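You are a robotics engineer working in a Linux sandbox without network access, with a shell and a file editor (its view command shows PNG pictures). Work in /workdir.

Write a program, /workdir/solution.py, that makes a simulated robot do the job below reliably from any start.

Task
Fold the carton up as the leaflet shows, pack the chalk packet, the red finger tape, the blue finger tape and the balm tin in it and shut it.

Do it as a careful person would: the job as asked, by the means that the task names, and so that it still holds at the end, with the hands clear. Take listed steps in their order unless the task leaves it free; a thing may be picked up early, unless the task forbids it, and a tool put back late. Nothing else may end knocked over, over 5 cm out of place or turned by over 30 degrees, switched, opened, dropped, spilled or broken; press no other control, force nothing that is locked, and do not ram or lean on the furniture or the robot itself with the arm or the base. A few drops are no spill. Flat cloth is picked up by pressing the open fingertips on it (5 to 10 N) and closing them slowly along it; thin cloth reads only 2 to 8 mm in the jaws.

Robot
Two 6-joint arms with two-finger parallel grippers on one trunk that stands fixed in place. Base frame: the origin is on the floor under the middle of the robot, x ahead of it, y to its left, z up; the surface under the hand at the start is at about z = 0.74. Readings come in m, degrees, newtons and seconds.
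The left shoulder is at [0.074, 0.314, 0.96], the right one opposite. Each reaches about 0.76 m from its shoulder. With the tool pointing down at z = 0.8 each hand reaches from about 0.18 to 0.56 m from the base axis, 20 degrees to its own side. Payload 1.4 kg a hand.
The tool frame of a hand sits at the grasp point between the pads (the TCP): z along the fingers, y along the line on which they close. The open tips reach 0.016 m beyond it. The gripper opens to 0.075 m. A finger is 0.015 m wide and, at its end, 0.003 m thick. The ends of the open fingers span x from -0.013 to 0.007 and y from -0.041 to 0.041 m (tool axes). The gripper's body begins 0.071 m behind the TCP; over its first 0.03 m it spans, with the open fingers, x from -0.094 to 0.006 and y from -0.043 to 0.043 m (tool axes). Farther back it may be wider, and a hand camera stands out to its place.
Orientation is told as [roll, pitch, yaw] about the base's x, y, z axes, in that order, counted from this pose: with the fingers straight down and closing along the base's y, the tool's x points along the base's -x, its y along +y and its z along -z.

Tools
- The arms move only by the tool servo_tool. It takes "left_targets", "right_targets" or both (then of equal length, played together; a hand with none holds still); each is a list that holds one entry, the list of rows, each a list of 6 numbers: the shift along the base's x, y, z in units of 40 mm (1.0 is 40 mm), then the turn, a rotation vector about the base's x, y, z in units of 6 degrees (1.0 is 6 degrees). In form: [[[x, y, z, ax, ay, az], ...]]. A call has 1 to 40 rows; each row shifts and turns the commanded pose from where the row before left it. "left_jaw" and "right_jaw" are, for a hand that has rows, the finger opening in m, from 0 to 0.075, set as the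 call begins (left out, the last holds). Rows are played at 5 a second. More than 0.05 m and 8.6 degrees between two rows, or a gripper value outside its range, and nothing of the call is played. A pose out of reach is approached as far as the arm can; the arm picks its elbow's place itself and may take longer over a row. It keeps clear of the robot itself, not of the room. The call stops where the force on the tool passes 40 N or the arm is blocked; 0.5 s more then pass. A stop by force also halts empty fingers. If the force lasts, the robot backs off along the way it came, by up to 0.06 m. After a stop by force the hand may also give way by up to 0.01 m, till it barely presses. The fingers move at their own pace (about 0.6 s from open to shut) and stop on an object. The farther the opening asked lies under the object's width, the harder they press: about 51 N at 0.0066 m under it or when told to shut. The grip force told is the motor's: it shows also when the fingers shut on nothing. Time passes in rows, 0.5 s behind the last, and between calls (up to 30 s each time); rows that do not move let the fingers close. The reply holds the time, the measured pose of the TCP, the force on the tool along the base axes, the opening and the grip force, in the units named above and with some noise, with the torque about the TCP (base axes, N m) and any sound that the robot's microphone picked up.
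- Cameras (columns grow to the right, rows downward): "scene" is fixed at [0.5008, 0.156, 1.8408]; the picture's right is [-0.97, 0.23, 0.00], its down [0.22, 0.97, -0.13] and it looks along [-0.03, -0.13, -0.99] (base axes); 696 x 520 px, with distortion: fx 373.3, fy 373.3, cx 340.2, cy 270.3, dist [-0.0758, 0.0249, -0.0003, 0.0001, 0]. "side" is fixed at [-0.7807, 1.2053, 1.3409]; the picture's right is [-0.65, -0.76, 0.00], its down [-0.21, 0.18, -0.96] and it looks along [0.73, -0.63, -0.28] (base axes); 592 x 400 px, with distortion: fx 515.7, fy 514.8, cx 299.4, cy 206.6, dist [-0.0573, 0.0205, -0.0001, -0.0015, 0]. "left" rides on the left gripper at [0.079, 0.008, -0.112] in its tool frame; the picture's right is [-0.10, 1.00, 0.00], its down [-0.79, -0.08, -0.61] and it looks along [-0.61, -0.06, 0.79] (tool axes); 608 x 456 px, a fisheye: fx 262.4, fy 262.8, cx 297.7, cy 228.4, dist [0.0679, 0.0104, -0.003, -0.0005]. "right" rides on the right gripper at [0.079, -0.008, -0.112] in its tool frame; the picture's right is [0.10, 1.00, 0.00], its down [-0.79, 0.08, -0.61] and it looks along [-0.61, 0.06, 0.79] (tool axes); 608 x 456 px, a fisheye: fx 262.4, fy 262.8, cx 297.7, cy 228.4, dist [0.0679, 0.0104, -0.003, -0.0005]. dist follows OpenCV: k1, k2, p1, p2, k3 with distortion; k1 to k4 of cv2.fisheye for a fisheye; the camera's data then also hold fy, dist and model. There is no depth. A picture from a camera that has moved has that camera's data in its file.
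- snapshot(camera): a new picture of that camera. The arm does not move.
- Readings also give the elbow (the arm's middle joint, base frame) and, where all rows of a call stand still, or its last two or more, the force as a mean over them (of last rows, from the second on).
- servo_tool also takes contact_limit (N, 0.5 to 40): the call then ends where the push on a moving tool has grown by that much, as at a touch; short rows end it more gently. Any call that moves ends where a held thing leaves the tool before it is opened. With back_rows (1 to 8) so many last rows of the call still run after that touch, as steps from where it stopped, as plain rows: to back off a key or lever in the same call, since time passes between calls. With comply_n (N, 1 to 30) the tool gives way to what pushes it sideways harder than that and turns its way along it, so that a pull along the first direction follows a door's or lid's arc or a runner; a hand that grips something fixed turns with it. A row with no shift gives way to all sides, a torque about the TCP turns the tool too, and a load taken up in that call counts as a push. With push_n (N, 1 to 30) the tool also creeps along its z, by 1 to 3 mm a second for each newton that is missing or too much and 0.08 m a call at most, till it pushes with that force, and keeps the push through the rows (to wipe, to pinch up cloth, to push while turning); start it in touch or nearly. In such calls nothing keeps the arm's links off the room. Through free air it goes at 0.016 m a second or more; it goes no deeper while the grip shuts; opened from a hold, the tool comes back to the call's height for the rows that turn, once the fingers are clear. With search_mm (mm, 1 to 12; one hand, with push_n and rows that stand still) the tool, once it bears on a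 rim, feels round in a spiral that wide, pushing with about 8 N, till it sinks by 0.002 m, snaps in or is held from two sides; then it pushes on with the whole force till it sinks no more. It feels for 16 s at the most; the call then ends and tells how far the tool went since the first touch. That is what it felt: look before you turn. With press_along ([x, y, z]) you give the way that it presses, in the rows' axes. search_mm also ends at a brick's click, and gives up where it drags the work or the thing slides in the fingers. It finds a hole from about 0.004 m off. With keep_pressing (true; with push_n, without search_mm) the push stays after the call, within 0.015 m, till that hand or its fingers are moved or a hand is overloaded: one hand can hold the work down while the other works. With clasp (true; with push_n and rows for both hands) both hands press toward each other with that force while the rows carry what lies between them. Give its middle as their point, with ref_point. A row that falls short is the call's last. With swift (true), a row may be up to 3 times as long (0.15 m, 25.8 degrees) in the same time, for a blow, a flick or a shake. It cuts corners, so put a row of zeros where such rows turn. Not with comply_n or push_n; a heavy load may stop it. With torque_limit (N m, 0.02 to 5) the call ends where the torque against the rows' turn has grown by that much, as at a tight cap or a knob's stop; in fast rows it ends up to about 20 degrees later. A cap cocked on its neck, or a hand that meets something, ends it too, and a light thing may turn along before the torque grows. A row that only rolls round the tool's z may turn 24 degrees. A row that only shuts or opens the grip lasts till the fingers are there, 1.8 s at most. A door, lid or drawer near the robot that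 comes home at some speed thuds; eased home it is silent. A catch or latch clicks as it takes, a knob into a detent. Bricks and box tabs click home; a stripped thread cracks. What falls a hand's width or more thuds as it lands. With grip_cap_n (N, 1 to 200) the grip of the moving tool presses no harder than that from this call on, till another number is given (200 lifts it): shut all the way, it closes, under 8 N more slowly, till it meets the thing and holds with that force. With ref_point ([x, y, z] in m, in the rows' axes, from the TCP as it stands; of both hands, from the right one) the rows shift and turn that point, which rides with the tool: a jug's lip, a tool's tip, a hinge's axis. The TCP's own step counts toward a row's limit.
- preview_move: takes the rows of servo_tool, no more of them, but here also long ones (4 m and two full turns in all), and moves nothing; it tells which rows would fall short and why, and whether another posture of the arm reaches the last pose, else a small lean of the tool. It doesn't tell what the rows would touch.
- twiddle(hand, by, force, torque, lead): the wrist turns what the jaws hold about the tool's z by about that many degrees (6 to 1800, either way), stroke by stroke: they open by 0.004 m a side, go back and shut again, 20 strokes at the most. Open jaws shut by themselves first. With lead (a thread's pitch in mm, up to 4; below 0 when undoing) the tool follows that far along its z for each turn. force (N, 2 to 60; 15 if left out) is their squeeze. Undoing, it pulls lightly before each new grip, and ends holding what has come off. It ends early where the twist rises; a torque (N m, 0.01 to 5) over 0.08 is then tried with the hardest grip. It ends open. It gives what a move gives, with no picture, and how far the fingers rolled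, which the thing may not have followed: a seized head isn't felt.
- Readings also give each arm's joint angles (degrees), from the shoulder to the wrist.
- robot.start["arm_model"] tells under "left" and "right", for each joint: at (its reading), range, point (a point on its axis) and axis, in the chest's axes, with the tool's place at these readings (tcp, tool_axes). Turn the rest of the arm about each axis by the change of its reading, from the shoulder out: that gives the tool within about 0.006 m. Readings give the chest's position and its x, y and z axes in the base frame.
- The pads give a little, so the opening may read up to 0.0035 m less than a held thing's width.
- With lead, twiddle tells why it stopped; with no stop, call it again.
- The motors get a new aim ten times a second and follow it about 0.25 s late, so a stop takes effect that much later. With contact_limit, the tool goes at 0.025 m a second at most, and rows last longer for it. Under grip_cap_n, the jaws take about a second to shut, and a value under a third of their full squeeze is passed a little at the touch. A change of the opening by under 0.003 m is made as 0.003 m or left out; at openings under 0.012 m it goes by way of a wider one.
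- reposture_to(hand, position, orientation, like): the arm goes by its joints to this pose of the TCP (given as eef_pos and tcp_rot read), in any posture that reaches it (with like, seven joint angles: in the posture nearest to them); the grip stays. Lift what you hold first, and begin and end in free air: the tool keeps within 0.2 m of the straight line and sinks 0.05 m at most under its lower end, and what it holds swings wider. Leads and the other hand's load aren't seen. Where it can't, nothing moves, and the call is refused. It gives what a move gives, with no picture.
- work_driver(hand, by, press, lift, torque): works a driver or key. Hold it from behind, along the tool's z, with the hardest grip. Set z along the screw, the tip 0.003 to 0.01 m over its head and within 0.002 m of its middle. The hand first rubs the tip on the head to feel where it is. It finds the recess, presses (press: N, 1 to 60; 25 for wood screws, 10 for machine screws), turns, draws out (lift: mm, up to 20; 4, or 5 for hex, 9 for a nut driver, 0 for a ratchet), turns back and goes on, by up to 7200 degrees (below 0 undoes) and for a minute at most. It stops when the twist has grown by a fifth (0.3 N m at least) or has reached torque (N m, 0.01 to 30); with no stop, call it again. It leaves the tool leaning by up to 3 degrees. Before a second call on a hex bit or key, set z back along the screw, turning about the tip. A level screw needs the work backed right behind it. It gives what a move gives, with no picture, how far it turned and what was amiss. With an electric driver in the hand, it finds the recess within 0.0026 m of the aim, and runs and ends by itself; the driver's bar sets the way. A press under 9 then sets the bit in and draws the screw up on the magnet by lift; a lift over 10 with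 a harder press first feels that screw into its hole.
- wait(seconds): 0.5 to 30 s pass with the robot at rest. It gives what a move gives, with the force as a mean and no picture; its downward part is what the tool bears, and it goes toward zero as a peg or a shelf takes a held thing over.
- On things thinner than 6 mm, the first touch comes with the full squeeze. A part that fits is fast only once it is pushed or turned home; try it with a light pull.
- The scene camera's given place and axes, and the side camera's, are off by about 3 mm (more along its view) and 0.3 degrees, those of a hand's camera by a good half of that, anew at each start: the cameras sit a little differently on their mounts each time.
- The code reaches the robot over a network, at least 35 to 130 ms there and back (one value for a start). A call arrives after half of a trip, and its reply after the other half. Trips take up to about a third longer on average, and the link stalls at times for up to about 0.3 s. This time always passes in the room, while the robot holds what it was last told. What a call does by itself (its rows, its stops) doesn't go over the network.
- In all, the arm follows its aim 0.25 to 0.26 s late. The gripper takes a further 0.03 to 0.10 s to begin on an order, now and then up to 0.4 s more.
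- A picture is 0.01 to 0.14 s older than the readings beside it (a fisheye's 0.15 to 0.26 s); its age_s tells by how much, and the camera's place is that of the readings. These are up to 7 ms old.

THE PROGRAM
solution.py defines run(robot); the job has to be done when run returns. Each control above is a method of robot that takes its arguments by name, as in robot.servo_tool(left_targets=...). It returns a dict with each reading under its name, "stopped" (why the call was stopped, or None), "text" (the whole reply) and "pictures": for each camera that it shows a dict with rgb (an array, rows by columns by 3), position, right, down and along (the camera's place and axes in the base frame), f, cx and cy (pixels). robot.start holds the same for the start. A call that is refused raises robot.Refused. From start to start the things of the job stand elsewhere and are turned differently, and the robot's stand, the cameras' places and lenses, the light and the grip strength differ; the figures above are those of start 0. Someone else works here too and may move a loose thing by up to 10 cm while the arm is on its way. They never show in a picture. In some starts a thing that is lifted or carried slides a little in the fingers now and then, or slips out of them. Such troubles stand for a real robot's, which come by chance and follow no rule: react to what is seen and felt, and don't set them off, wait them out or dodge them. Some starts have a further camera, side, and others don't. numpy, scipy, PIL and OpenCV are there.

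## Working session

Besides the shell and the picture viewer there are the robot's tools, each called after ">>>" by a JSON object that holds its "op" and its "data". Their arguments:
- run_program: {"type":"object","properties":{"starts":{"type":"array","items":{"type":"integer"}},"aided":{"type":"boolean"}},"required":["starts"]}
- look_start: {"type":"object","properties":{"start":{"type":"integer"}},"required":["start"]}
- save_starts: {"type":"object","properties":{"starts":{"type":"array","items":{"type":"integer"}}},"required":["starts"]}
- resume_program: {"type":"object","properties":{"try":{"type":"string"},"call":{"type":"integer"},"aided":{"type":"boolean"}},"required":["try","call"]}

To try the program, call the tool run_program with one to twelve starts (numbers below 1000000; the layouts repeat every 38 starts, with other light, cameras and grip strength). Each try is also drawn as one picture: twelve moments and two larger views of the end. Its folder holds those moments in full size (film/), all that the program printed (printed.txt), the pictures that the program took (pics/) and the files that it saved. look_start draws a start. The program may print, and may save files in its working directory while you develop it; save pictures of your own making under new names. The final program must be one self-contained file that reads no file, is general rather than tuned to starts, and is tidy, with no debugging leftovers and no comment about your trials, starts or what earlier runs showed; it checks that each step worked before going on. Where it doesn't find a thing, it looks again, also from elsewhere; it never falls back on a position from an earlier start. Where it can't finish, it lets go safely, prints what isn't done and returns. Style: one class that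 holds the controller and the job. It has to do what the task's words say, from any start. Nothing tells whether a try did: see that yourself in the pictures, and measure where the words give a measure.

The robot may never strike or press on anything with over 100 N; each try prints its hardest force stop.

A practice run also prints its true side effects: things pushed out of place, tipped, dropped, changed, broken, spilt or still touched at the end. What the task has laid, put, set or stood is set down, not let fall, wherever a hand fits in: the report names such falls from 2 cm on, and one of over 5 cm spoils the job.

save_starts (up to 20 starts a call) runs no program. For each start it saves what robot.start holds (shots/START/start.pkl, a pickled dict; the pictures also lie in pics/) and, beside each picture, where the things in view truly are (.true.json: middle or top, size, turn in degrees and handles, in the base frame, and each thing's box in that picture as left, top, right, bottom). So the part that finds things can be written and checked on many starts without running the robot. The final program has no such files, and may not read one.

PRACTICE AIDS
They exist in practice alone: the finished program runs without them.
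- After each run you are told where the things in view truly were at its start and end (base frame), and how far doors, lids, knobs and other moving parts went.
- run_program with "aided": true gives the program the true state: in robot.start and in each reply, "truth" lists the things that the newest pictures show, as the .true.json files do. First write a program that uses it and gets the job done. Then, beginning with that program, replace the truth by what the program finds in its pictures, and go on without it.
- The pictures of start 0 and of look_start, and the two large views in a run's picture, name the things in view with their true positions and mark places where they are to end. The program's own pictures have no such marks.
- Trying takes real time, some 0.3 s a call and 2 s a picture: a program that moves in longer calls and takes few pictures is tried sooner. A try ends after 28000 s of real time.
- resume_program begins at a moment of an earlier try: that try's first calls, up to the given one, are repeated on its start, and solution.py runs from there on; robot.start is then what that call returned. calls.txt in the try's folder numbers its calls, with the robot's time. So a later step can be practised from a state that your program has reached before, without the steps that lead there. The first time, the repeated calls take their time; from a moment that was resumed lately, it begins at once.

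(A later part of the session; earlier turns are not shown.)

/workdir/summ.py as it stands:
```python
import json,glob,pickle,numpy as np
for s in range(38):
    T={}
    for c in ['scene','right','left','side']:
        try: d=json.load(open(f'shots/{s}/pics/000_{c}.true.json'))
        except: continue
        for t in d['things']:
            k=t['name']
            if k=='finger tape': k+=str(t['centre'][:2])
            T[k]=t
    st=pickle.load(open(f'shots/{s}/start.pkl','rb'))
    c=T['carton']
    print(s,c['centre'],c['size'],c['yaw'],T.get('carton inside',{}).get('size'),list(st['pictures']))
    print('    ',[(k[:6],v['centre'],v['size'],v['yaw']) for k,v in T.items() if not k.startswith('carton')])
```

View /workdir/m1.png

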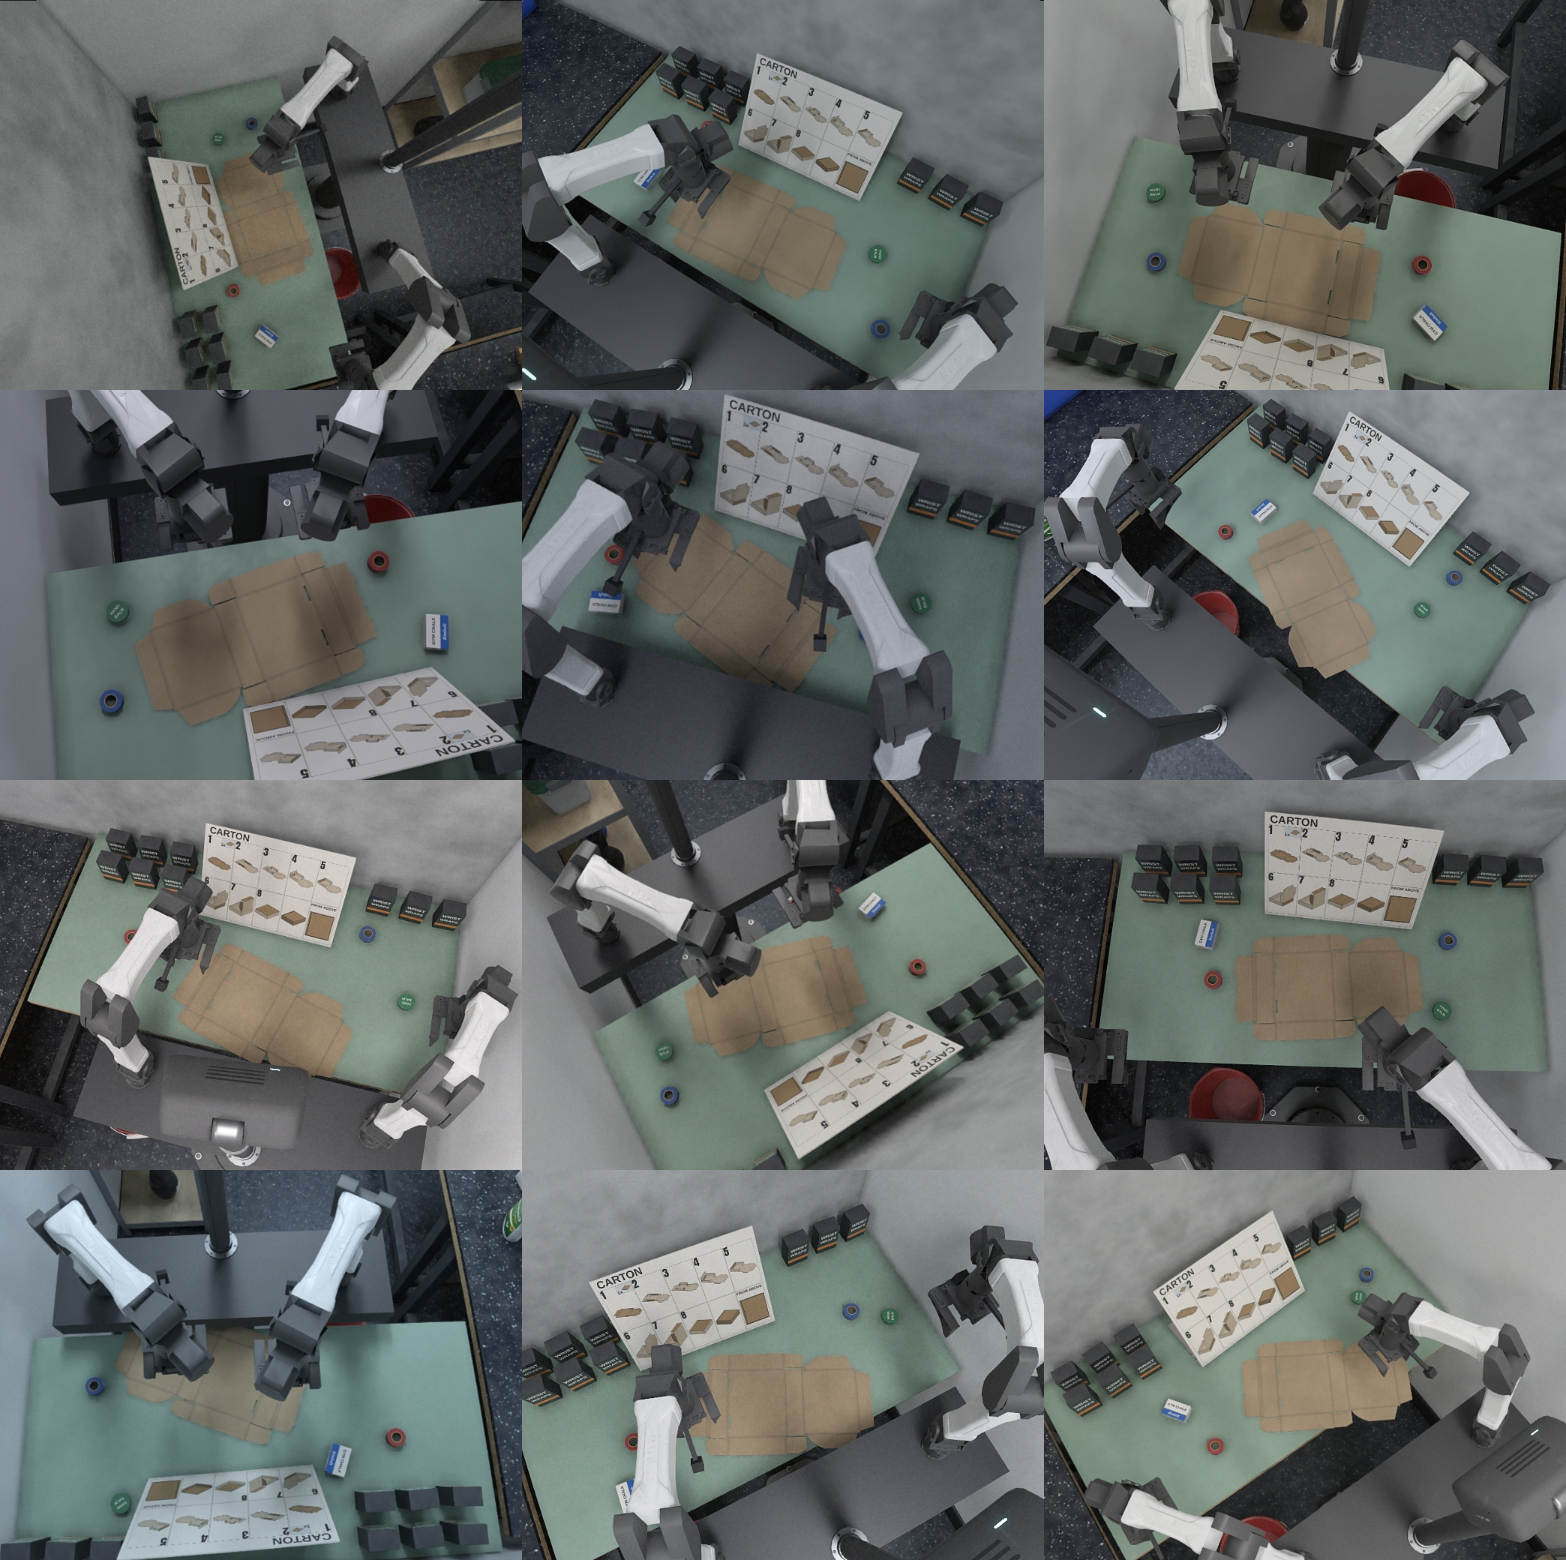

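```bash
cd /workdir; python3 -c "
import cv2,numpy as np
im=cv2.imread('shots/4/pics/000_scene.png')
cv2.imwrite('m1.png',cv2.resize(im[0:240,240:550],None,fx=4,fy=4,interpolation=cv2.INTER_CUBIC))
im=cv2.imread('shots/3/pics/000_scene.png')
cv2.imwrite('m2.png',cv2.resize(im[190:480,160:520],None,fx=4,fy=4,interpolation=cv2.INTER_CUBIC))
"
cat > parts.py <<'E'
import json,numpy as np
from collections import defaultdict
acc=defaultdict(list)
for s in range(38):
    T={}
    for c in ['scene','right','left','side']:
        d=json.load(open(f'shots/{s}/pics/000_{c}.true.json'))
        for t in d['things']: T[t['name']]=t
    c=T['carton']; a=np.radians(c['yaw']); R=np.array([[np.cos(a),np.sin(a),0],[-np.sin(a),np.cos(a),0],[0,0,1]]); o=np.array(c['centre'])*[1,1,0]
    for k,t in T.items():
        if k.startswith('carton ') and 'pivot' in t:
            acc[k].append(np.r_[R@(t['centre']-o),R@(t['pivot']-o),R@t['axis'],R@(t['handles'][0]-o) if 'handles' in t else np.zeros(3),t['now'],t['shut_open']])
np.set_printoptions(precision=4,suppress=True,linewidth=200)
for k,v in acc.items(): print(k.ljust(25),len(v),np.mean(v,0))
E
python3 parts.py
```

```text
carton right lid wing     27 [ 0.1108  0.2104  0.741   0.0918  0.2073  0.741  -0.0008 -1.0005  0.      0.125   0.2216  0.741   0.     90.      0.    ]
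carton right back ear     29 [ 0.1211  0.1054  0.741   0.1218  0.078   0.741   1.0001 -0.002   0.      0.117   0.1265  0.741   0.     90.      0.    ]
carton lid                31 [ 0.      0.2071  0.741   0.0001  0.1304  0.741   1.0001 -0.0007  0.      0.      0.      0.      0.     90.      0.    ]
carton lid flap           26 [-0.      0.3037  0.741   0.0001  0.2835  0.741   0.9994 -0.0006  0.      0.0001  0.3165  0.741   0.     90.      0.    ]
carton back wall          34 [ 0.0001  0.1062  0.741   0.0001  0.0815  0.741   1.     -0.0017  0.      0.      0.      0.      0.     90.      0.    ]
carton right side         33 [ 0.1211 -0.0003  0.741   0.0965 -0.0002  0.741  -0.0013 -0.9997  0.      0.      0.      0.      0.     90.      0.    ]
carton left lid wing      21 [-0.1108  0.2102  0.741  -0.0919  0.2074  0.741   0.0006  1.0002  0.     -0.1248  0.2216  0.741   0.     90.      0.    ]
carton left back ear      16 [-0.1208  0.1055  0.741  -0.1217  0.0782  0.741   1.0003 -0.0007  0.     -0.111   0.1265  0.741   0.     90.      0.    ]
carton inner wall         28 [-0.0004 -0.1616  0.741  -0.0003 -0.1374  0.741  -0.9994  0.0027  0.     -0.0002 -0.1778  0.741   0.     90.      0.    ]
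carton right front ear    35 [ 0.1209 -0.1077  0.741   0.1217 -0.0784  0.741  -0.9998  0.0014  0.      0.1166 -0.1304  0.741   0.     90.      0.    ]
carton front wall         31 [-0.0001 -0.1065  0.741  -0.0001 -0.0818  0.741  -0.9994  0.0015  0.      0.      0.      0.      0.     90.      0.    ]
carton wall top           29 [-0.0003 -0.1342  0.741  -0.0001 -0.1307  0.741  -0.9994  0.0024  0.      0.      0.      0.      0.     90.      0.    ]
carton left front ear     14 [-0.1214 -0.1073  0.741  -0.122  -0.0779  0.741  -0.9989  0.0032  0.     -0.1115 -0.1299  0.741   0.     90.      0.    ]
carton left side          13 [-0.1213  0.0002  0.741  -0.0964  0.0002  0.741   0.0022  0.9996  0.      0.      0.      0.      0.     90.      0.    ]
```

View /workdir/m1.png

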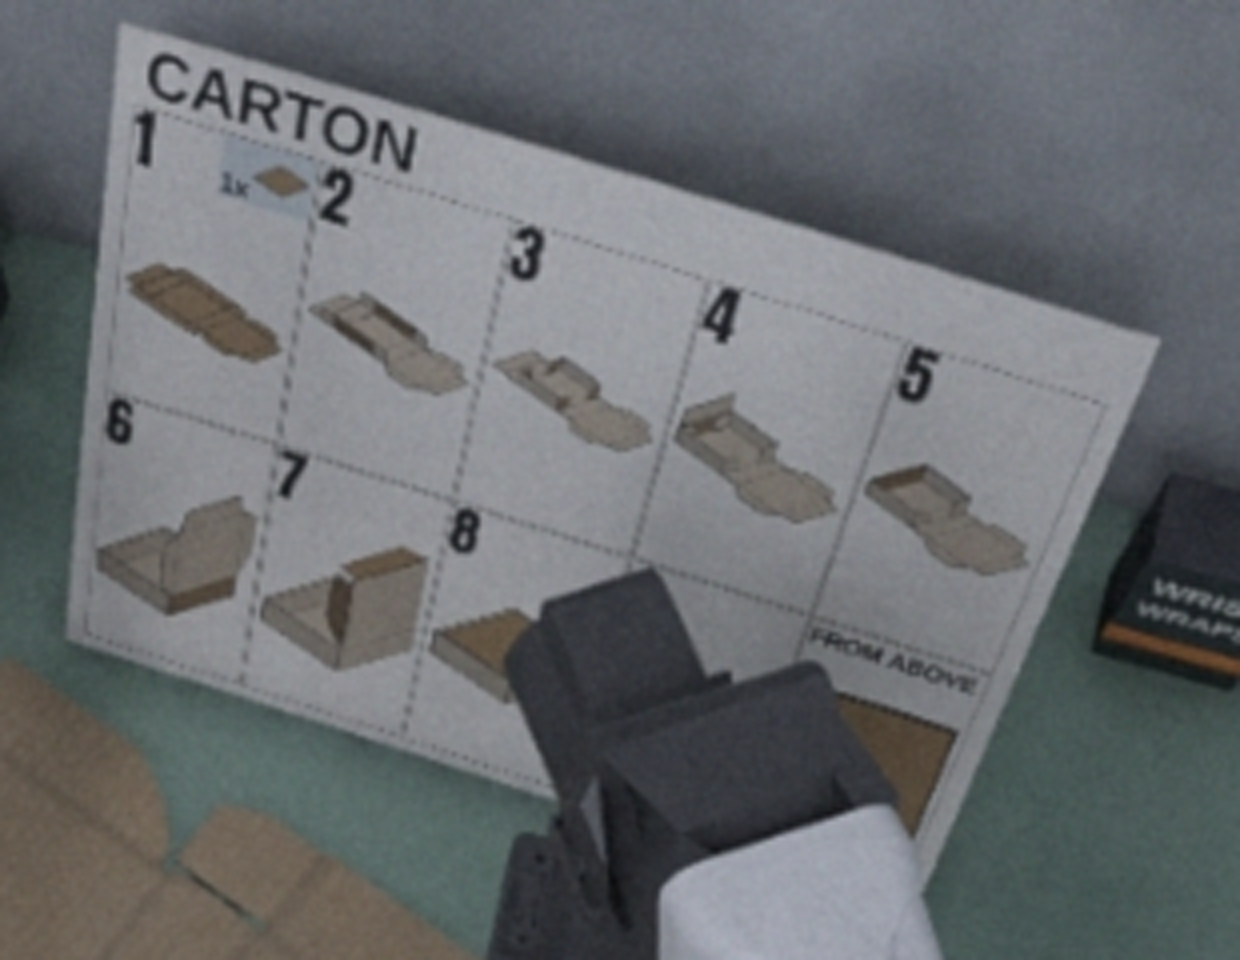

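View /workdir/m2.png

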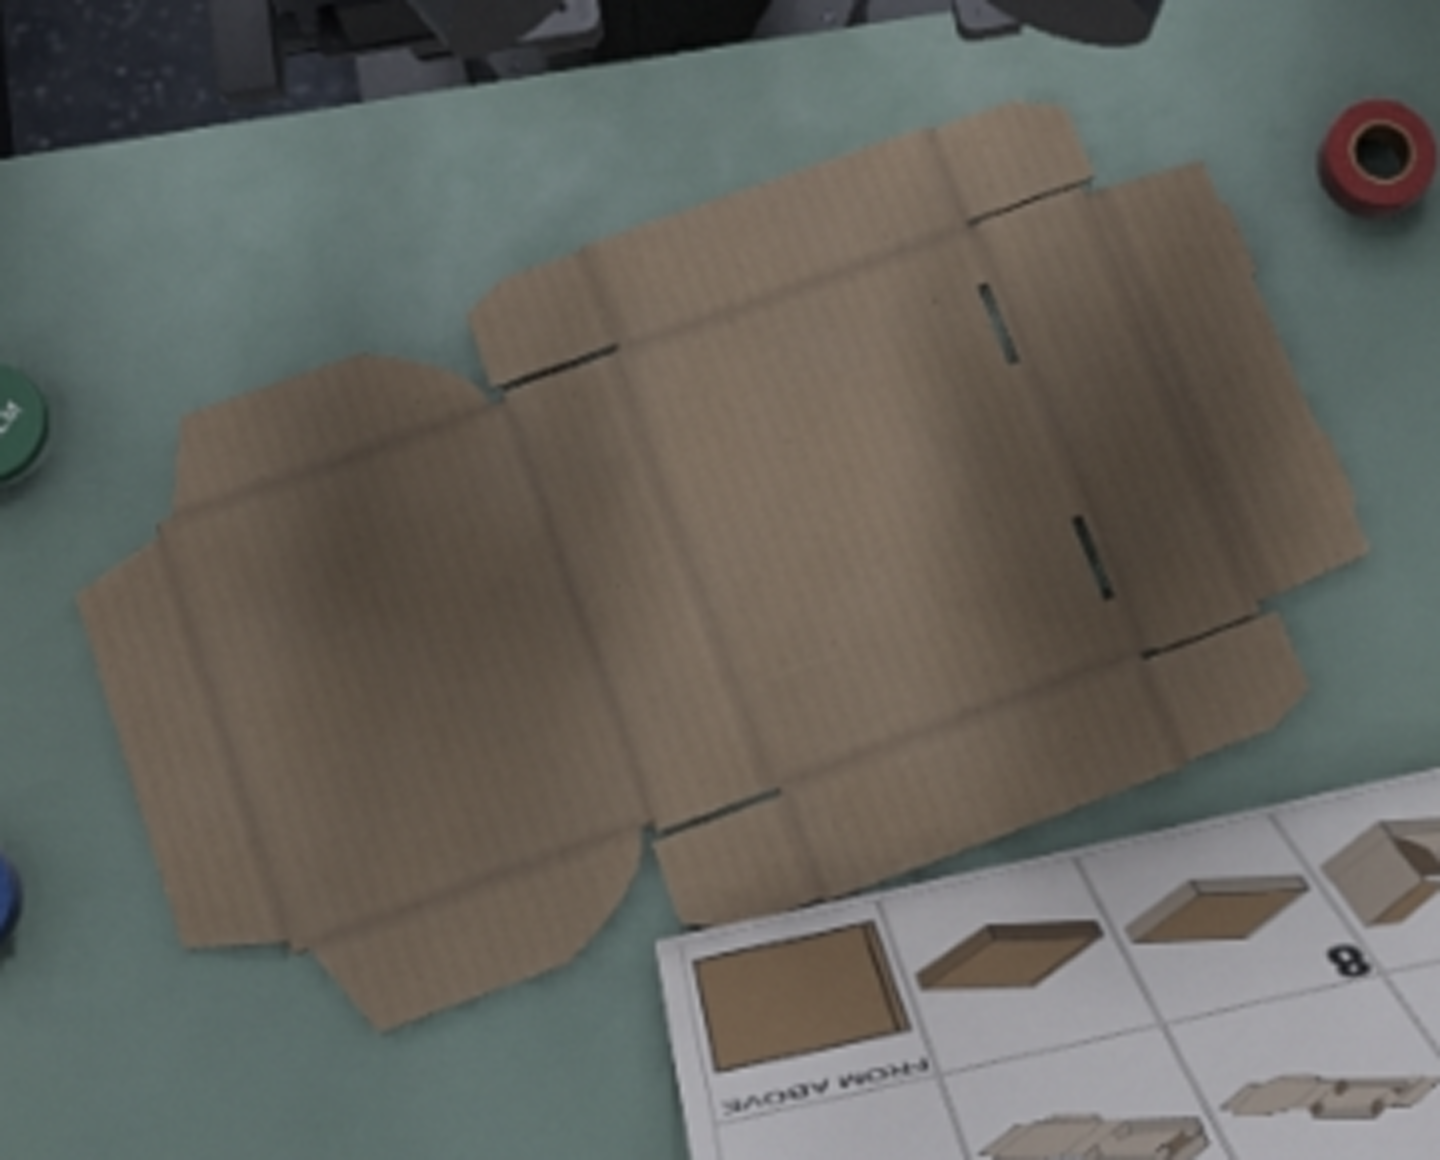

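```bash
cd /workdir
cat > dev.py <<'E'
import numpy as np, cv2, json, pickle, time
from scipy.spatial.transform import Rotation as Rot
np.set_printoptions(precision=4,suppress=True,linewidth=200)
R0=np.diag([-1.,1,-1])
def rpy2R(r): return Rot.from_euler('xyz',r,degrees=True).as_matrix()@R0
def R2rpy(R): return Rot.from_matrix(R@R0).as_euler('xyz',degrees=True)
def rv(v): return Rot.from_rotvec(v).as_matrix()
def logR(R): return Rot.from_matrix(R).as_rotvec()
def Rz(d): return rv([0,0,np.radians(d)])
def Ry(d): return rv([0,np.radians(d),0])
def Rx(d): return rv([np.radians(d),0,0])
class Dev:
    def __init__(s,robot,cmd=None):
        s.r=robot; s.o=robot.start; s.cmd=cmd or {h:s.pose(h) for h in('left','right')}; s.n=0
    def pose(s,h): return np.array(s.o[h+'_eef_pos']),rpy2R(s.o[h+'_tcp_rot'])
    def rows(s,h,wps,v=0.03,w=7,n=None):
        p,R=s.cmd[h]; out=[]
        for P,Q in wps:
            P=p if P is None else np.array(P,float); Q=R if Q is None else Q
            d=P-p; a=logR(Q@R.T)
            k=n or max(1,int(np.ceil(max(np.linalg.norm(d)/v,np.degrees(np.linalg.norm(a))/w))))
            out+= [list(np.r_[d/k/0.04,np.degrees(a)/k/6])]*k; p,R=P,Q
        s.cmd[h]=(p,R); return out
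    def go(s,left=None,right=None,v=0.03,w=7,lj=None,rj=None,show=True,n=None,**kw):
        rows={}
        for h,x in(('left',left),('right',right)):
            if x is not None: rows[h]=s.rows(h,x if isinstance(x,list) else [x],v,w,n)
        N=max(len(r) for r in rows.values())
        for i in range(0,N,40):
            a=dict(kw)
            for h,r in rows.items():
                r=r+[[0]*6]*(N-len(r)); a[h+'_targets']=[[list(map(float,x)) for x in r[i:i+40]]]
            if lj is not None: a['left_jaw']=lj
            if rj is not None: a['right_jaw']=rj
            s.o=s.r.servo_tool(**a)
        if show:
            for h in rows:
                p,R=s.pose(h); print(h,'t',s.o['time'],'p',p,'err mm',((p-s.cmd[h][0])*1e3).round(1),'deg',np.degrees(logR(R@s.cmd[h][1].T)).round(1),'F',s.o[h+'_wrist_force'],'w',s.o[h+'_width'],s.o['stopped'])
        return s.o
    def snap(s,c):
        o=s.r.snapshot(camera=c); s.last=o; s.n+=1
        return o
E
cat > solution.py <<'E'
import sys; sys.path.insert(0,'/workdir')
from dev import *
def run(robot):
    import os; print(os.getcwd(), os.listdir('.'))
    d=Dev(robot)
    print(robot.start.keys())
    o=d.go(left=([0.25,0.40,0.95],R0),right=([0.25,-0.40,0.95],R0))
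    print(o['text']); print(o.keys(), o['pictures'].keys())
    o=d.snap('scene'); print(o['text']); print(o.keys()); print(o.get('truth'))
    d.go(left=([0.33,0.06,0.90],R0)); d.snap('left')
    d.go(left=([0.33,0.06,0.90],R0))
    d.go(left=([0.33,0.06,0.90],R0))
    d.go(left=([0.50,0.10,0.98],Ry(-20)@R0)); d.snap('left')
    d.go(left=([0.35,0.10,0.90],Rz(-90)@Ry(-30)@R0),right=([0.35,-0.04,0.85],R0)); d.snap('left'); d.snap('side')
    d.go(left=([0.35,0.10,0.90],Rz(-90)@Ry(-30)@R0),right=([0.35,-0.04,0.85],Rz(90)@R0)); d.snap('left'); d.snap('side')
    d.go(right=(None,None),rj=0.0); d.snap('left');d.snap('right')
    print(robot.preview_move(left_targets=[[[10,0,0,0,0,0]]]))
E
```

```text
(no output)
```

>>> {"op": "run_program", "data": {"starts": [23], "aided": true}}

```text
start 23: the program ran to its end; ended at 16 s after 18 calls; force stops 0; side effects: none; picture: runs/003_start23/film.png
truly, at the start (base frame, m): carton middle [0.348, 0.058, 0.741], turned -174.0 degrees; chalk packet middle [0.317, 0.348, 0.752], turned -179.0 degrees; carton inside top [0.348, 0.057, 0.743], turned -174.0 degrees; finger tape middle [0.357, 0.425, 0.75], turned -7.0 degrees; finger tape middle [0.62, -0.343, 0.75], turned 4.0 degrees; balm tin middle [0.534, -0.228, 0.75], turned 34.0 degrees; carton inner wall middle [0.332, 0.219, 0.741], turned to -0.0 degrees (shut 90.0, open 0.0); carton wall top middle [0.335, 0.192, 0.741], turned to -0.0 degrees (shut 90.0, open 0.0); carton front wall middle [0.338, 0.164, 0.741], turned to -0.0 degrees (shut 90.0, open 0.0); carton left front ear middle [0.458, 0.177, 0.741], turned to -0.0 degrees (shut 90.0, open 0.0); carton right back ear middle [0.238, -0.059, 0.741], turned to 0.0 degrees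 (shut 90.0, open 0.0); carton right front ear middle [0.217, 0.153, 0.741], turned to -0.0 degrees (shut 90.0, open 0.0); carton right lid wing middle [0.259, -0.162, 0.741], turned to 0.0 degrees (shut 90.0, open 0.0); carton back wall middle [0.359, -0.047, 0.741], turned to -0.0 degrees (shut 90.0, open 0.0); carton right side middle [0.228, 0.046, 0.741], turned to 0.0 degrees (shut 90.0, open 0.0); carton lid middle [0.369, -0.148, 0.741], turned to 0.0 degrees (shut 90.0, open 0.0)
truly, at the end (base frame, m): carton middle [0.348, 0.058, 0.741], turned -174.0 degrees; chalk packet middle [0.317, 0.348, 0.752], turned -179.0 degrees; carton inside top [0.348, 0.057, 0.743], turned -174.0 degrees; finger tape middle [0.357, 0.425, 0.75], turned -7.0 degrees; finger tape middle [0.62, -0.343, 0.75], turned 4.0 degrees; balm tin middle [0.534, -0.228, 0.75], turned 34.0 degrees; carton back wall middle [0.359, -0.047, 0.741], turned to -0.0 degrees (shut 90.0, open 0.0); carton lid middle [0.369, -0.148, 0.741], turned to 0.0 degrees (shut 90.0, open 0.0); carton front wall middle [0.338, 0.164, 0.741], turned to -0.0 degrees (shut 90.0, open 0.0); carton right back ear middle [0.238, -0.059, 0.741], turned to 0.0 degrees (shut 90.0, open 0.0); carton left back ear middle [0.479, -0.035, 0.741], turned to 0.0 degrees (shut 90.0, open 0.0); carton wall top middle [0.335, 0.192, 0.741], turned to -0.0 degrees (shut 90.0, open 0.0); carton inner wall middle [0.332, 0.219, 0.741], turned to -0.0 degrees (shut 90.0, open 0.0); carton right lid wing middle [0.259, -0.162, 0.741], turned to 0.0 degrees (shut 90.0, open 0.0); carton right side middle [0.228, 0.046, 0.741], turned to 0.0 degrees (shut 90.0, open 0.0); carton left side middle [0.469, 0.07, 0.741], turned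 to 0.0 degrees (shut 90.0, open 0.0)
truly, parts that move: carton inner wall turns from 90 (shut) to 0 (open) degrees: -0 at the start, -0 to -0 on the way, -0 at the end; carton wall top turns from 90 (shut) to 0 (open) degrees: -0 at the start, -0 to -0 on the way, -0 at the end; carton front wall turns from 90 (shut) to 0 (open) degrees: -0 at the start, -0 to -0 on the way, -0 at the end; carton left front ear turns from 90 (shut) to 0 (open) degrees: -0 at the start, -0 to -0 on the way, -0 at the end; carton right back ear turns from 90 (shut) to 0 (open) degrees: 0 at the start, 0 to 0 on the way, 0 at the end; carton right front ear turns from 90 (shut) to 0 (open) degrees: -0 at the start, -0 to -0 on the way, -0 at the end; carton right lid wing turns from 90 (shut) to 0 (open) degrees: 0 at the start, 0 to 0 on the way, 0 at the end; carton back wall turns from 90 (shut) to 0 (open) degrees: -0 at the start, -0 to -0 on the way, -0 at the end
': 0, 'foot_top_z': [0.74, 0.764]}, {'name': 'carton inside', 'top': [0.348, 0.057, 0.743], 'size': [0.166, 0.126], 'yaw': -174.0}, {'name': 'finger tape', 'centre': [0.357, 0.425, 0.75], 'size': [0.048, 0.048, 0.02], 'yaw': -7.0, 'tilt': 0, 'foot_top_z': [0.74, 0.76]}, {'name': 'finger tape', 'centre': [0.62, -0.343, 0.75], 'size': [0.048, 0.048, 0.02], 'yaw': 4.0, 'tilt': 0, 'foot_top_z': [0.74, 0.76]}, {'name': 'balm tin', 'centre': [0.534, -0.228, 0.75], 'size': [0.05, 0.05, 0.02], 'yaw': 34.0, 'tilt': 0, 'foot_top_z': [0.74, 0.76]}, {'name': 'carton back wall', 'centre': [0.359, -0.047, 0.741], 'moves': 'turns', 'axis': [-1.0, -0.1, 0.0], 'pivot': [0.356, -0.023, 0.741], 'now': -0.0, 'shut_open': [90.0, 0.0]}, {'name': 'carton lid', 'centre': [0.369, -0.148, 0.741], 'moves': 'turns', 'axis': [-1.0, -0.1, 0.0], 'pivot':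 [0.361, -0.072, 0.741], 'now': 0.0, 'shut_open': [90.0, 0.0]}, {'name': 'carton front wall', 'centre': [0.338, 0.164, 0.741], 'moves': 'turns', 'axis': [1.0, 0.1, 0.0], 'pivot': [0.34, 0.14, 0.741], 'now': -0.0, 'shut_open': [90.0, 0.0]}, {'name': 'carton right back ear', 'centre': [0.238, -0.059, 0.741], 'handles': [[0.244, -0.079, 0.741]], 'moves': 'turns', 'axis': [-1.0, -0.1, 0.0], 'pivot': [0.235, -0.032, 0.741], 'now': 0.0, 'shut_open': [90.0, 0.0]}, {'name': 'carton left back ear', 'centre': [0.479, -0.035, 0.741], 'handles': [[0.471, -0.057, 0.741]], 'moves': 'turns', 'axis': [-1.0, -0.1, 0.0], 'pivot': [0.477, -0.008, 0.741], 'now': 0.0, 'shut_open': [90.0, 0.0]}, {'name': 'carton wall top', 'centre': [0.335, 0.192, 0.741], 'moves': 'turns', 'axis': [1.0, 0.1, 0.0], 'pivot': [0.335, 0.188, 0.741], 'now': -0.0, 'shut_open': [90.0, 0.0]}, {'name': 'carton inner wall', 'centre': [0.332, 0.219, 0.741], 'handles': [[0.331, 0.235, 0.741]], 'moves': 'turns', 'axis': [1.0, 0.1, 0.0], 'pivot': [0.335, 0.195, 0.741], 'now': -0.0, 'shut_open': [90.0, 0.0]}, {'name': 'carton right lid wing', 'centre': [0.259, -0.162, 0.741], 'handles': [[0.246, -0.175, 0.741]], 'moves': 'turns', 'axis': [-0.1, 1.0, 0.0], 'pivot': [0.277, -0.157, 0.741], 'now': 0.0, 'shut_open': [90.0, 0.0]}, {'name': 'carton right side', 'centre': [0.228, 0.046, 0.741], 'moves': 'turns', 'axis': [-0.1, 1.0, 0.0], 'pivot': [0.252, 0.049, 0.741], 'now': 0.0, 'shut_open': [90.0, 0.0]}, {'name': 'carton left side', 'centre': [0.469, 0.07, 0.741], 'moves': 'turns', 'axis': [0.1, -1.0, 0.0], 'pivot': [0.444, 0.068, 0.741], 'now': 0.0, 'shut_open': [90.0, 0.0]}], 'pictures': {}}
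```

```bash
cd /workdir; ls -R runs/003_start23; cut -c1-700 runs/003_start23/printed.txt; cut -c1-200 runs/003_start23/calls.txt
```

```text
runs/003_start23:
calls.txt
film
film.png
pics
printed.txt
solution.py

runs/003_start23/film:
00_0s.png
01_0s.png
02_3s.png
03_3s.png
04_3s.png
05_9s.png
06_9s.png
07_15s.png
08_15s.png
09_15s.png
10_16s.png
11_16s.png

runs/003_start23/pics:
000_left.json
000_left.png
000_right.json
000_right.png
000_scene.json
000_scene.png
000_side.json
000_side.png
002_scene.json
002_scene.png
004_left.json
004_left.png
009_left.json
009_left.png
011_left.json
011_left.png
012_side.json
012_side.png
015_left.json
015_left.png
016_side.json
016_side.png
018_left.json
018_left.png
019_right.json
019_right.png
/workdir/runs/003_start23 ['.link', 'solution.py', 'printed.txt', 'pics']
dict_keys(['stopped', 'text', 'time', 'left_eef_pos', 'left_tcp_rot', 'left_wrist_force', 'left_torque', 'left_width', 'left_gripper_force', 'left_joint angles', 'left_elbow', 'right_eef_pos', 'right_tcp_rot', 'right_wrist_force', 'right_torque', 'right_width', 'right_gripper_force', 'right_joint angles', 'right_elbow', 'chest position', 'chest axes', 'truth', 'pictures', 'arm_model'])
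left t 3.0 p [0.251  0.4013 0.9512] err mm [1.  1.3 1.2] deg [0.2 0.7 0.3] F [1.4, 0.6, 0.8] w 0.0749 None
right t 3.0 p [ 0.2479 -0.3961  0.9517] err mm [-2.1  3.9  1.7] deg [-0.6  0.6 -1.7] F [-0.7, 0.5, -0.6] w 0.0749 None
time: 3.0
left_eef_pos: [0.251, 0.4013, 0.9512]
left_tcp_rot: [0.2, 0.7, 0.3]
left_wrist_force: [1.4, 0.6, 0.8]
left_torque: [0.01, 0.01, 0.02]
left_width: 0.0749
left_gripper_force: 0.0
left_joint angles: [-23.1, -2.5, 0.0, 113.8, 69.3, 90.4, -22.8]
left_elbow: [0.0679, 0.3031, 1.224]
right_eef_pos: [0.2479, -0.3961, 0.9517]
right_tcp_rot: [-0.6, 0.6, -1.7]
right_wrist_force: [-0.7, 0.5, -0.6]
right_torque: [0.0, 0.05, -0.06]
right_width: 0.0749
right_gripper_force: 0.0
right_joint angles: [-22.3, -3.7, 0.0, 114.7, 69.4, 90.8, -20.5]
right_elbow: [0.063, -0.3011, 1.2231]
left joints allow a turn about the tool's z of: [100.0, -150.0]
right joints allow a turn about the tool's z of: [150.0, -100.0]
chest position: [-0.0, 0.0, 0.9598]
chest axes: [[1.0, 0.0, 0.0], [0.0, 1.0, 0.0], [0.0, 0.0, 1.0]]
dict_keys(['stopped', 'text', 'time', 'left_eef_pos', 'left_tcp_rot', 'left_wrist_force', 'left_torque', 'left_width', 'left_gripper_force', 'left_joint angles', 'left_elbow', 'right_eef_pos', 'right_tcp_rot', 'right_wrist_force', 'right_torque', 'right_width', 'right_gripper_force', 'right_joint angles', 'right_elbow', "left joints allow a turn about the tool's z of", "right joints allow a turn about the tool's z of", 'chest position', 'chest axes', 'truth', 'pictures']) dict_keys([])
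taken
dict_keys(['stopped', 'text', 'taken', 'truth', 'pictures'])
[{'name': 'carton', 'centre': [0.348, 0.058, 0.741], 'size': [0.193, 0.163, 0.003], 'yaw': -174.0, 'tilt': 0, 'foot_top_z': [0.74, 0.743]}, {'name': 'chalk packet', 'centre': [0.317, 0.348, 0.752], 'size': [0.075, 0.05, 0.024], 'yaw': -179.0, 'tilt': 0, 'foot_top_z': [0.74, 0.764]}, {'name': 'carton inside', 'top': [0.348, 0.057, 0.743], 'size': [0.166, 0.126], 'yaw': -174.0}, {'name': 'finger tape', 'centre': [0.357, 0.425, 0.75], 'size': [0.048, 0.048, 0.02], 'yaw': -7.0, 'tilt': 0, 'foot_top_z': [0.74, 0.76]}, {'name': 'finger tape', 'centre': [0.62, -0.343, 0.75], 'size': [0.048, 0.048, 0.02], 'yaw': 4.0, 'tilt': 0, 'foot_top_z': [0.74, 0.76]}, {'name': 'balm tin', 'centre': [0.534, -0.2
left t 6.0 p [0.3309 0.0622 0.9005] err mm [0.9 2.2 0.5] deg [-1.5 -1.  -1.1] F [-3.0, 1.2, -1.6] w 0.0749 None
left t 6.8 p [0.3288 0.0622 0.9011] err mm [-1.2  2.2  1.1] deg [-1.  -0.2 -0.2] F [-3.3, 3.0, -0.6] w 0.0749 None
left t 7.5 p [0.3288 0.0621 0.9012] err mm [-1.2  2.1  1.2] deg [-1.  -0.2 -0.2] F [-2.7, 3.5, -0.5] w 0.0749 None
left t 9.4 p [0.5001 0.0933 0.9861] err mm [ 0.1 -6.7  6.1] deg [-1.9 -1.5  0.4] F [-4.0, 1.7, -1.2] w 0.0749 None
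left t 12.6 p [0.3541 0.1048 0.8937] err mm [ 4.1  4.8 -6.3] deg [1.7 1.4 3.3] F [2.4, -0.6, -0.1] w 0.0749 None
right t 12.6 p [ 0.3525 -0.0409  0.8514] err mm [ 2.5 -0.9  1.4] deg [ 0.8 -1.   1.2] F [-2.3, -2.0, -1.3] w 0.0749 None
left t 14.7 p [0.3547 0.1031 0.894 ] err mm [ 4.7  3.1 -6. ] deg [1.  0.6 0.9] F [2.8, -0.7, -0.3] w 0.0749 None
right t 14.7 p [ 0.3503 -0.0402  0.8537] err mm [ 0.3 -0.2  3.7] deg [  0.8  -0.3 -50.6] F [-3.1, -2.3, -0.4] w 0.0749 None
right t 15.9 p [ 0.3504 -0.0412  0.8532] err mm [ 0.4 -1.2  3.2] deg [  0.6  -0.2 -49.9] F [-2.1, -2.2, -0.7] w 0.0 None
{'stopped': None, 'text': 'left hand would fall short: row 1 (row 1: the arm would meet the other arm; short by 0.4 m and 0.0 degrees; no clear posture reaches the last pose from here)', 'left hand would fall short': 'row 1 (row 1: the arm would meet the other arm; short by 0.4 m and 0.0 degrees; no clear posture reaches the last pose from here)', 'truth': [{'name': 'carton', 'centre': [0.348, 0.058, 0.741], 'size': [0.193, 0.163, 0.003], 'yaw': -174.0, 'tilt': 0, 'foot_top_z': [0.74, 0.743]}, {'name': 'chalk packet', 'centre': [0.317, 0.348, 0.752], 'size': [0.075, 0.05, 0.024], 'yaw': -179.0, 'tilt': 0, 'foot_top_z': [0.74, 0.764]}, {'name': 'carton inside', 'top': [0.348, 0.057, 0.743], '
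1 3.0 s servo_tool
2 3.0 s snapshot
3 6.0 s servo_tool
4 6.0 s snapshot
5 6.8 s servo_tool
6 7.5 s servo_tool
7 9.4 s servo_tool
8 9.5 s snapshot
9 12.6 s servo_tool
10 12.7 s snapshot
11 12.7 s snapshot
12 14.7 s servo_tool
13 14.7 s snapshot
14 14.8 s snapshot
15 15.9 s servo_tool
16 15.9 s snapshot
17 16.0 s snapshot
18 16.1 s preview_move
```

View /workdir/runs/003_start23/film.png

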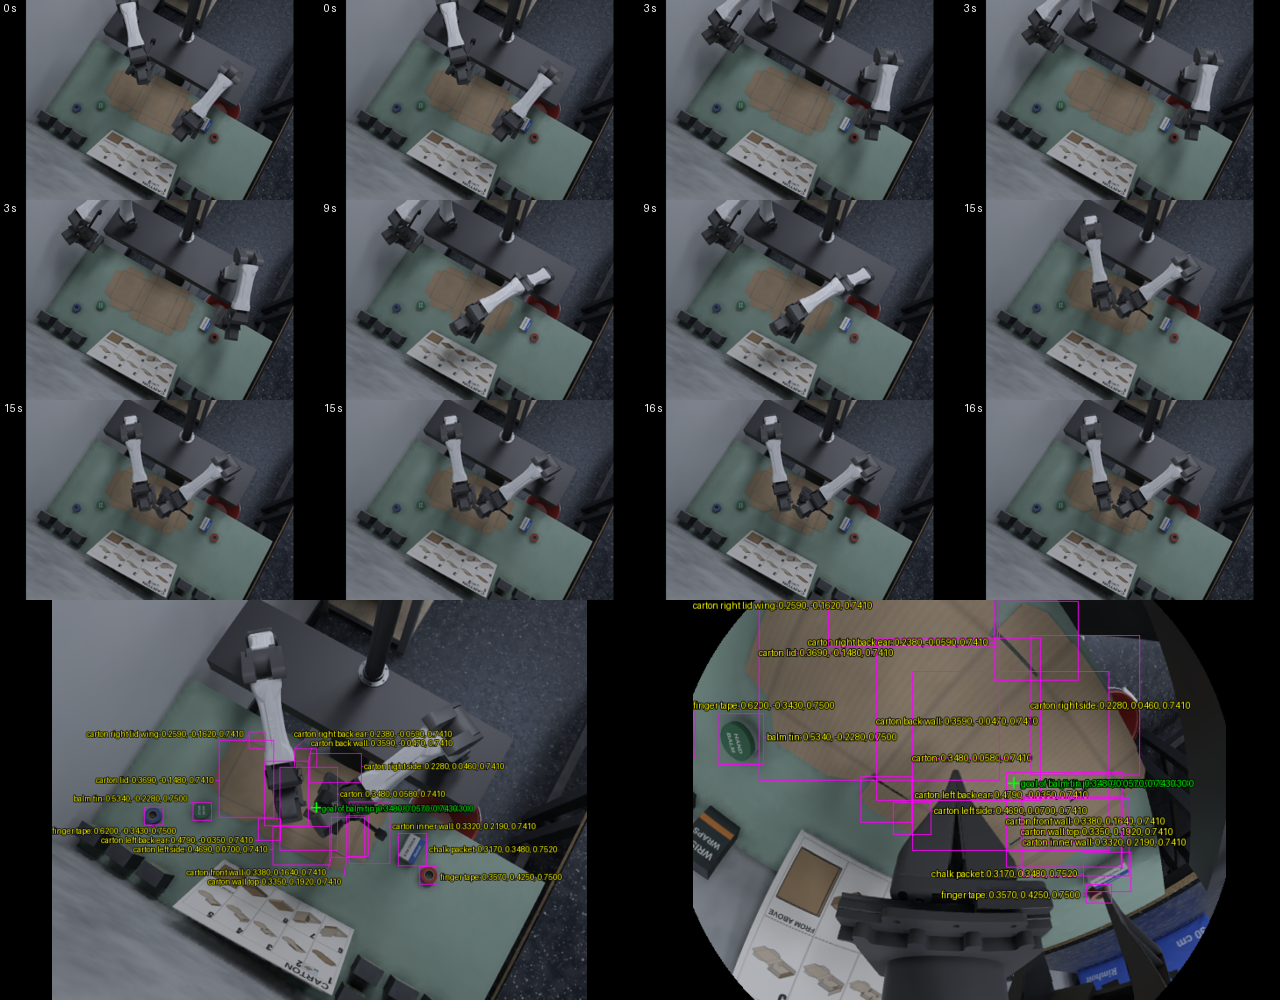

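```bash
cd /workdir; cat > mont.py <<'E'
import sys,cv2,numpy as np,glob
# mont.py out cols scale files...
out,cols,sc=sys.argv[1],int(sys.argv[2]),float(sys.argv[3]); fs=sys.argv[4:]
ims=[]
for f in fs:
    i=cv2.imread(f); i=cv2.resize(i,None,fx=sc,fy=sc,interpolation=cv2.INTER_CUBIC if sc>1 else cv2.INTER_AREA)
    i=np.clip(255*(i/255.)**0.75,0,255).astype(np.uint8)
    cv2.putText(i,f.split('/')[-1][:-4],(3,14),0,0.5,(0,255,255),1); ims.append(i)
H=max(i.shape[0] for i in ims);W=max(i.shape[1] for i in ims)
ims=[cv2.copyMakeBorder(i,0,H-i.shape[0],0,W-i.shape[1],0) for i in ims]
while len(ims)%cols: ims.append(ims[0]*0)
cv2.imwrite(out,np.vstack([np.hstack(ims[i:i+cols]) for i in range(0,len(ims),cols)]))
E
P=runs/003_start23/pics; python3 mont.py m1.png 2 1.3 $P/004_left.png $P/009_left.png $P/011_left.png $P/018_left.png $P/019_right.png $P/012_side.png
```

```text
(no output)
```

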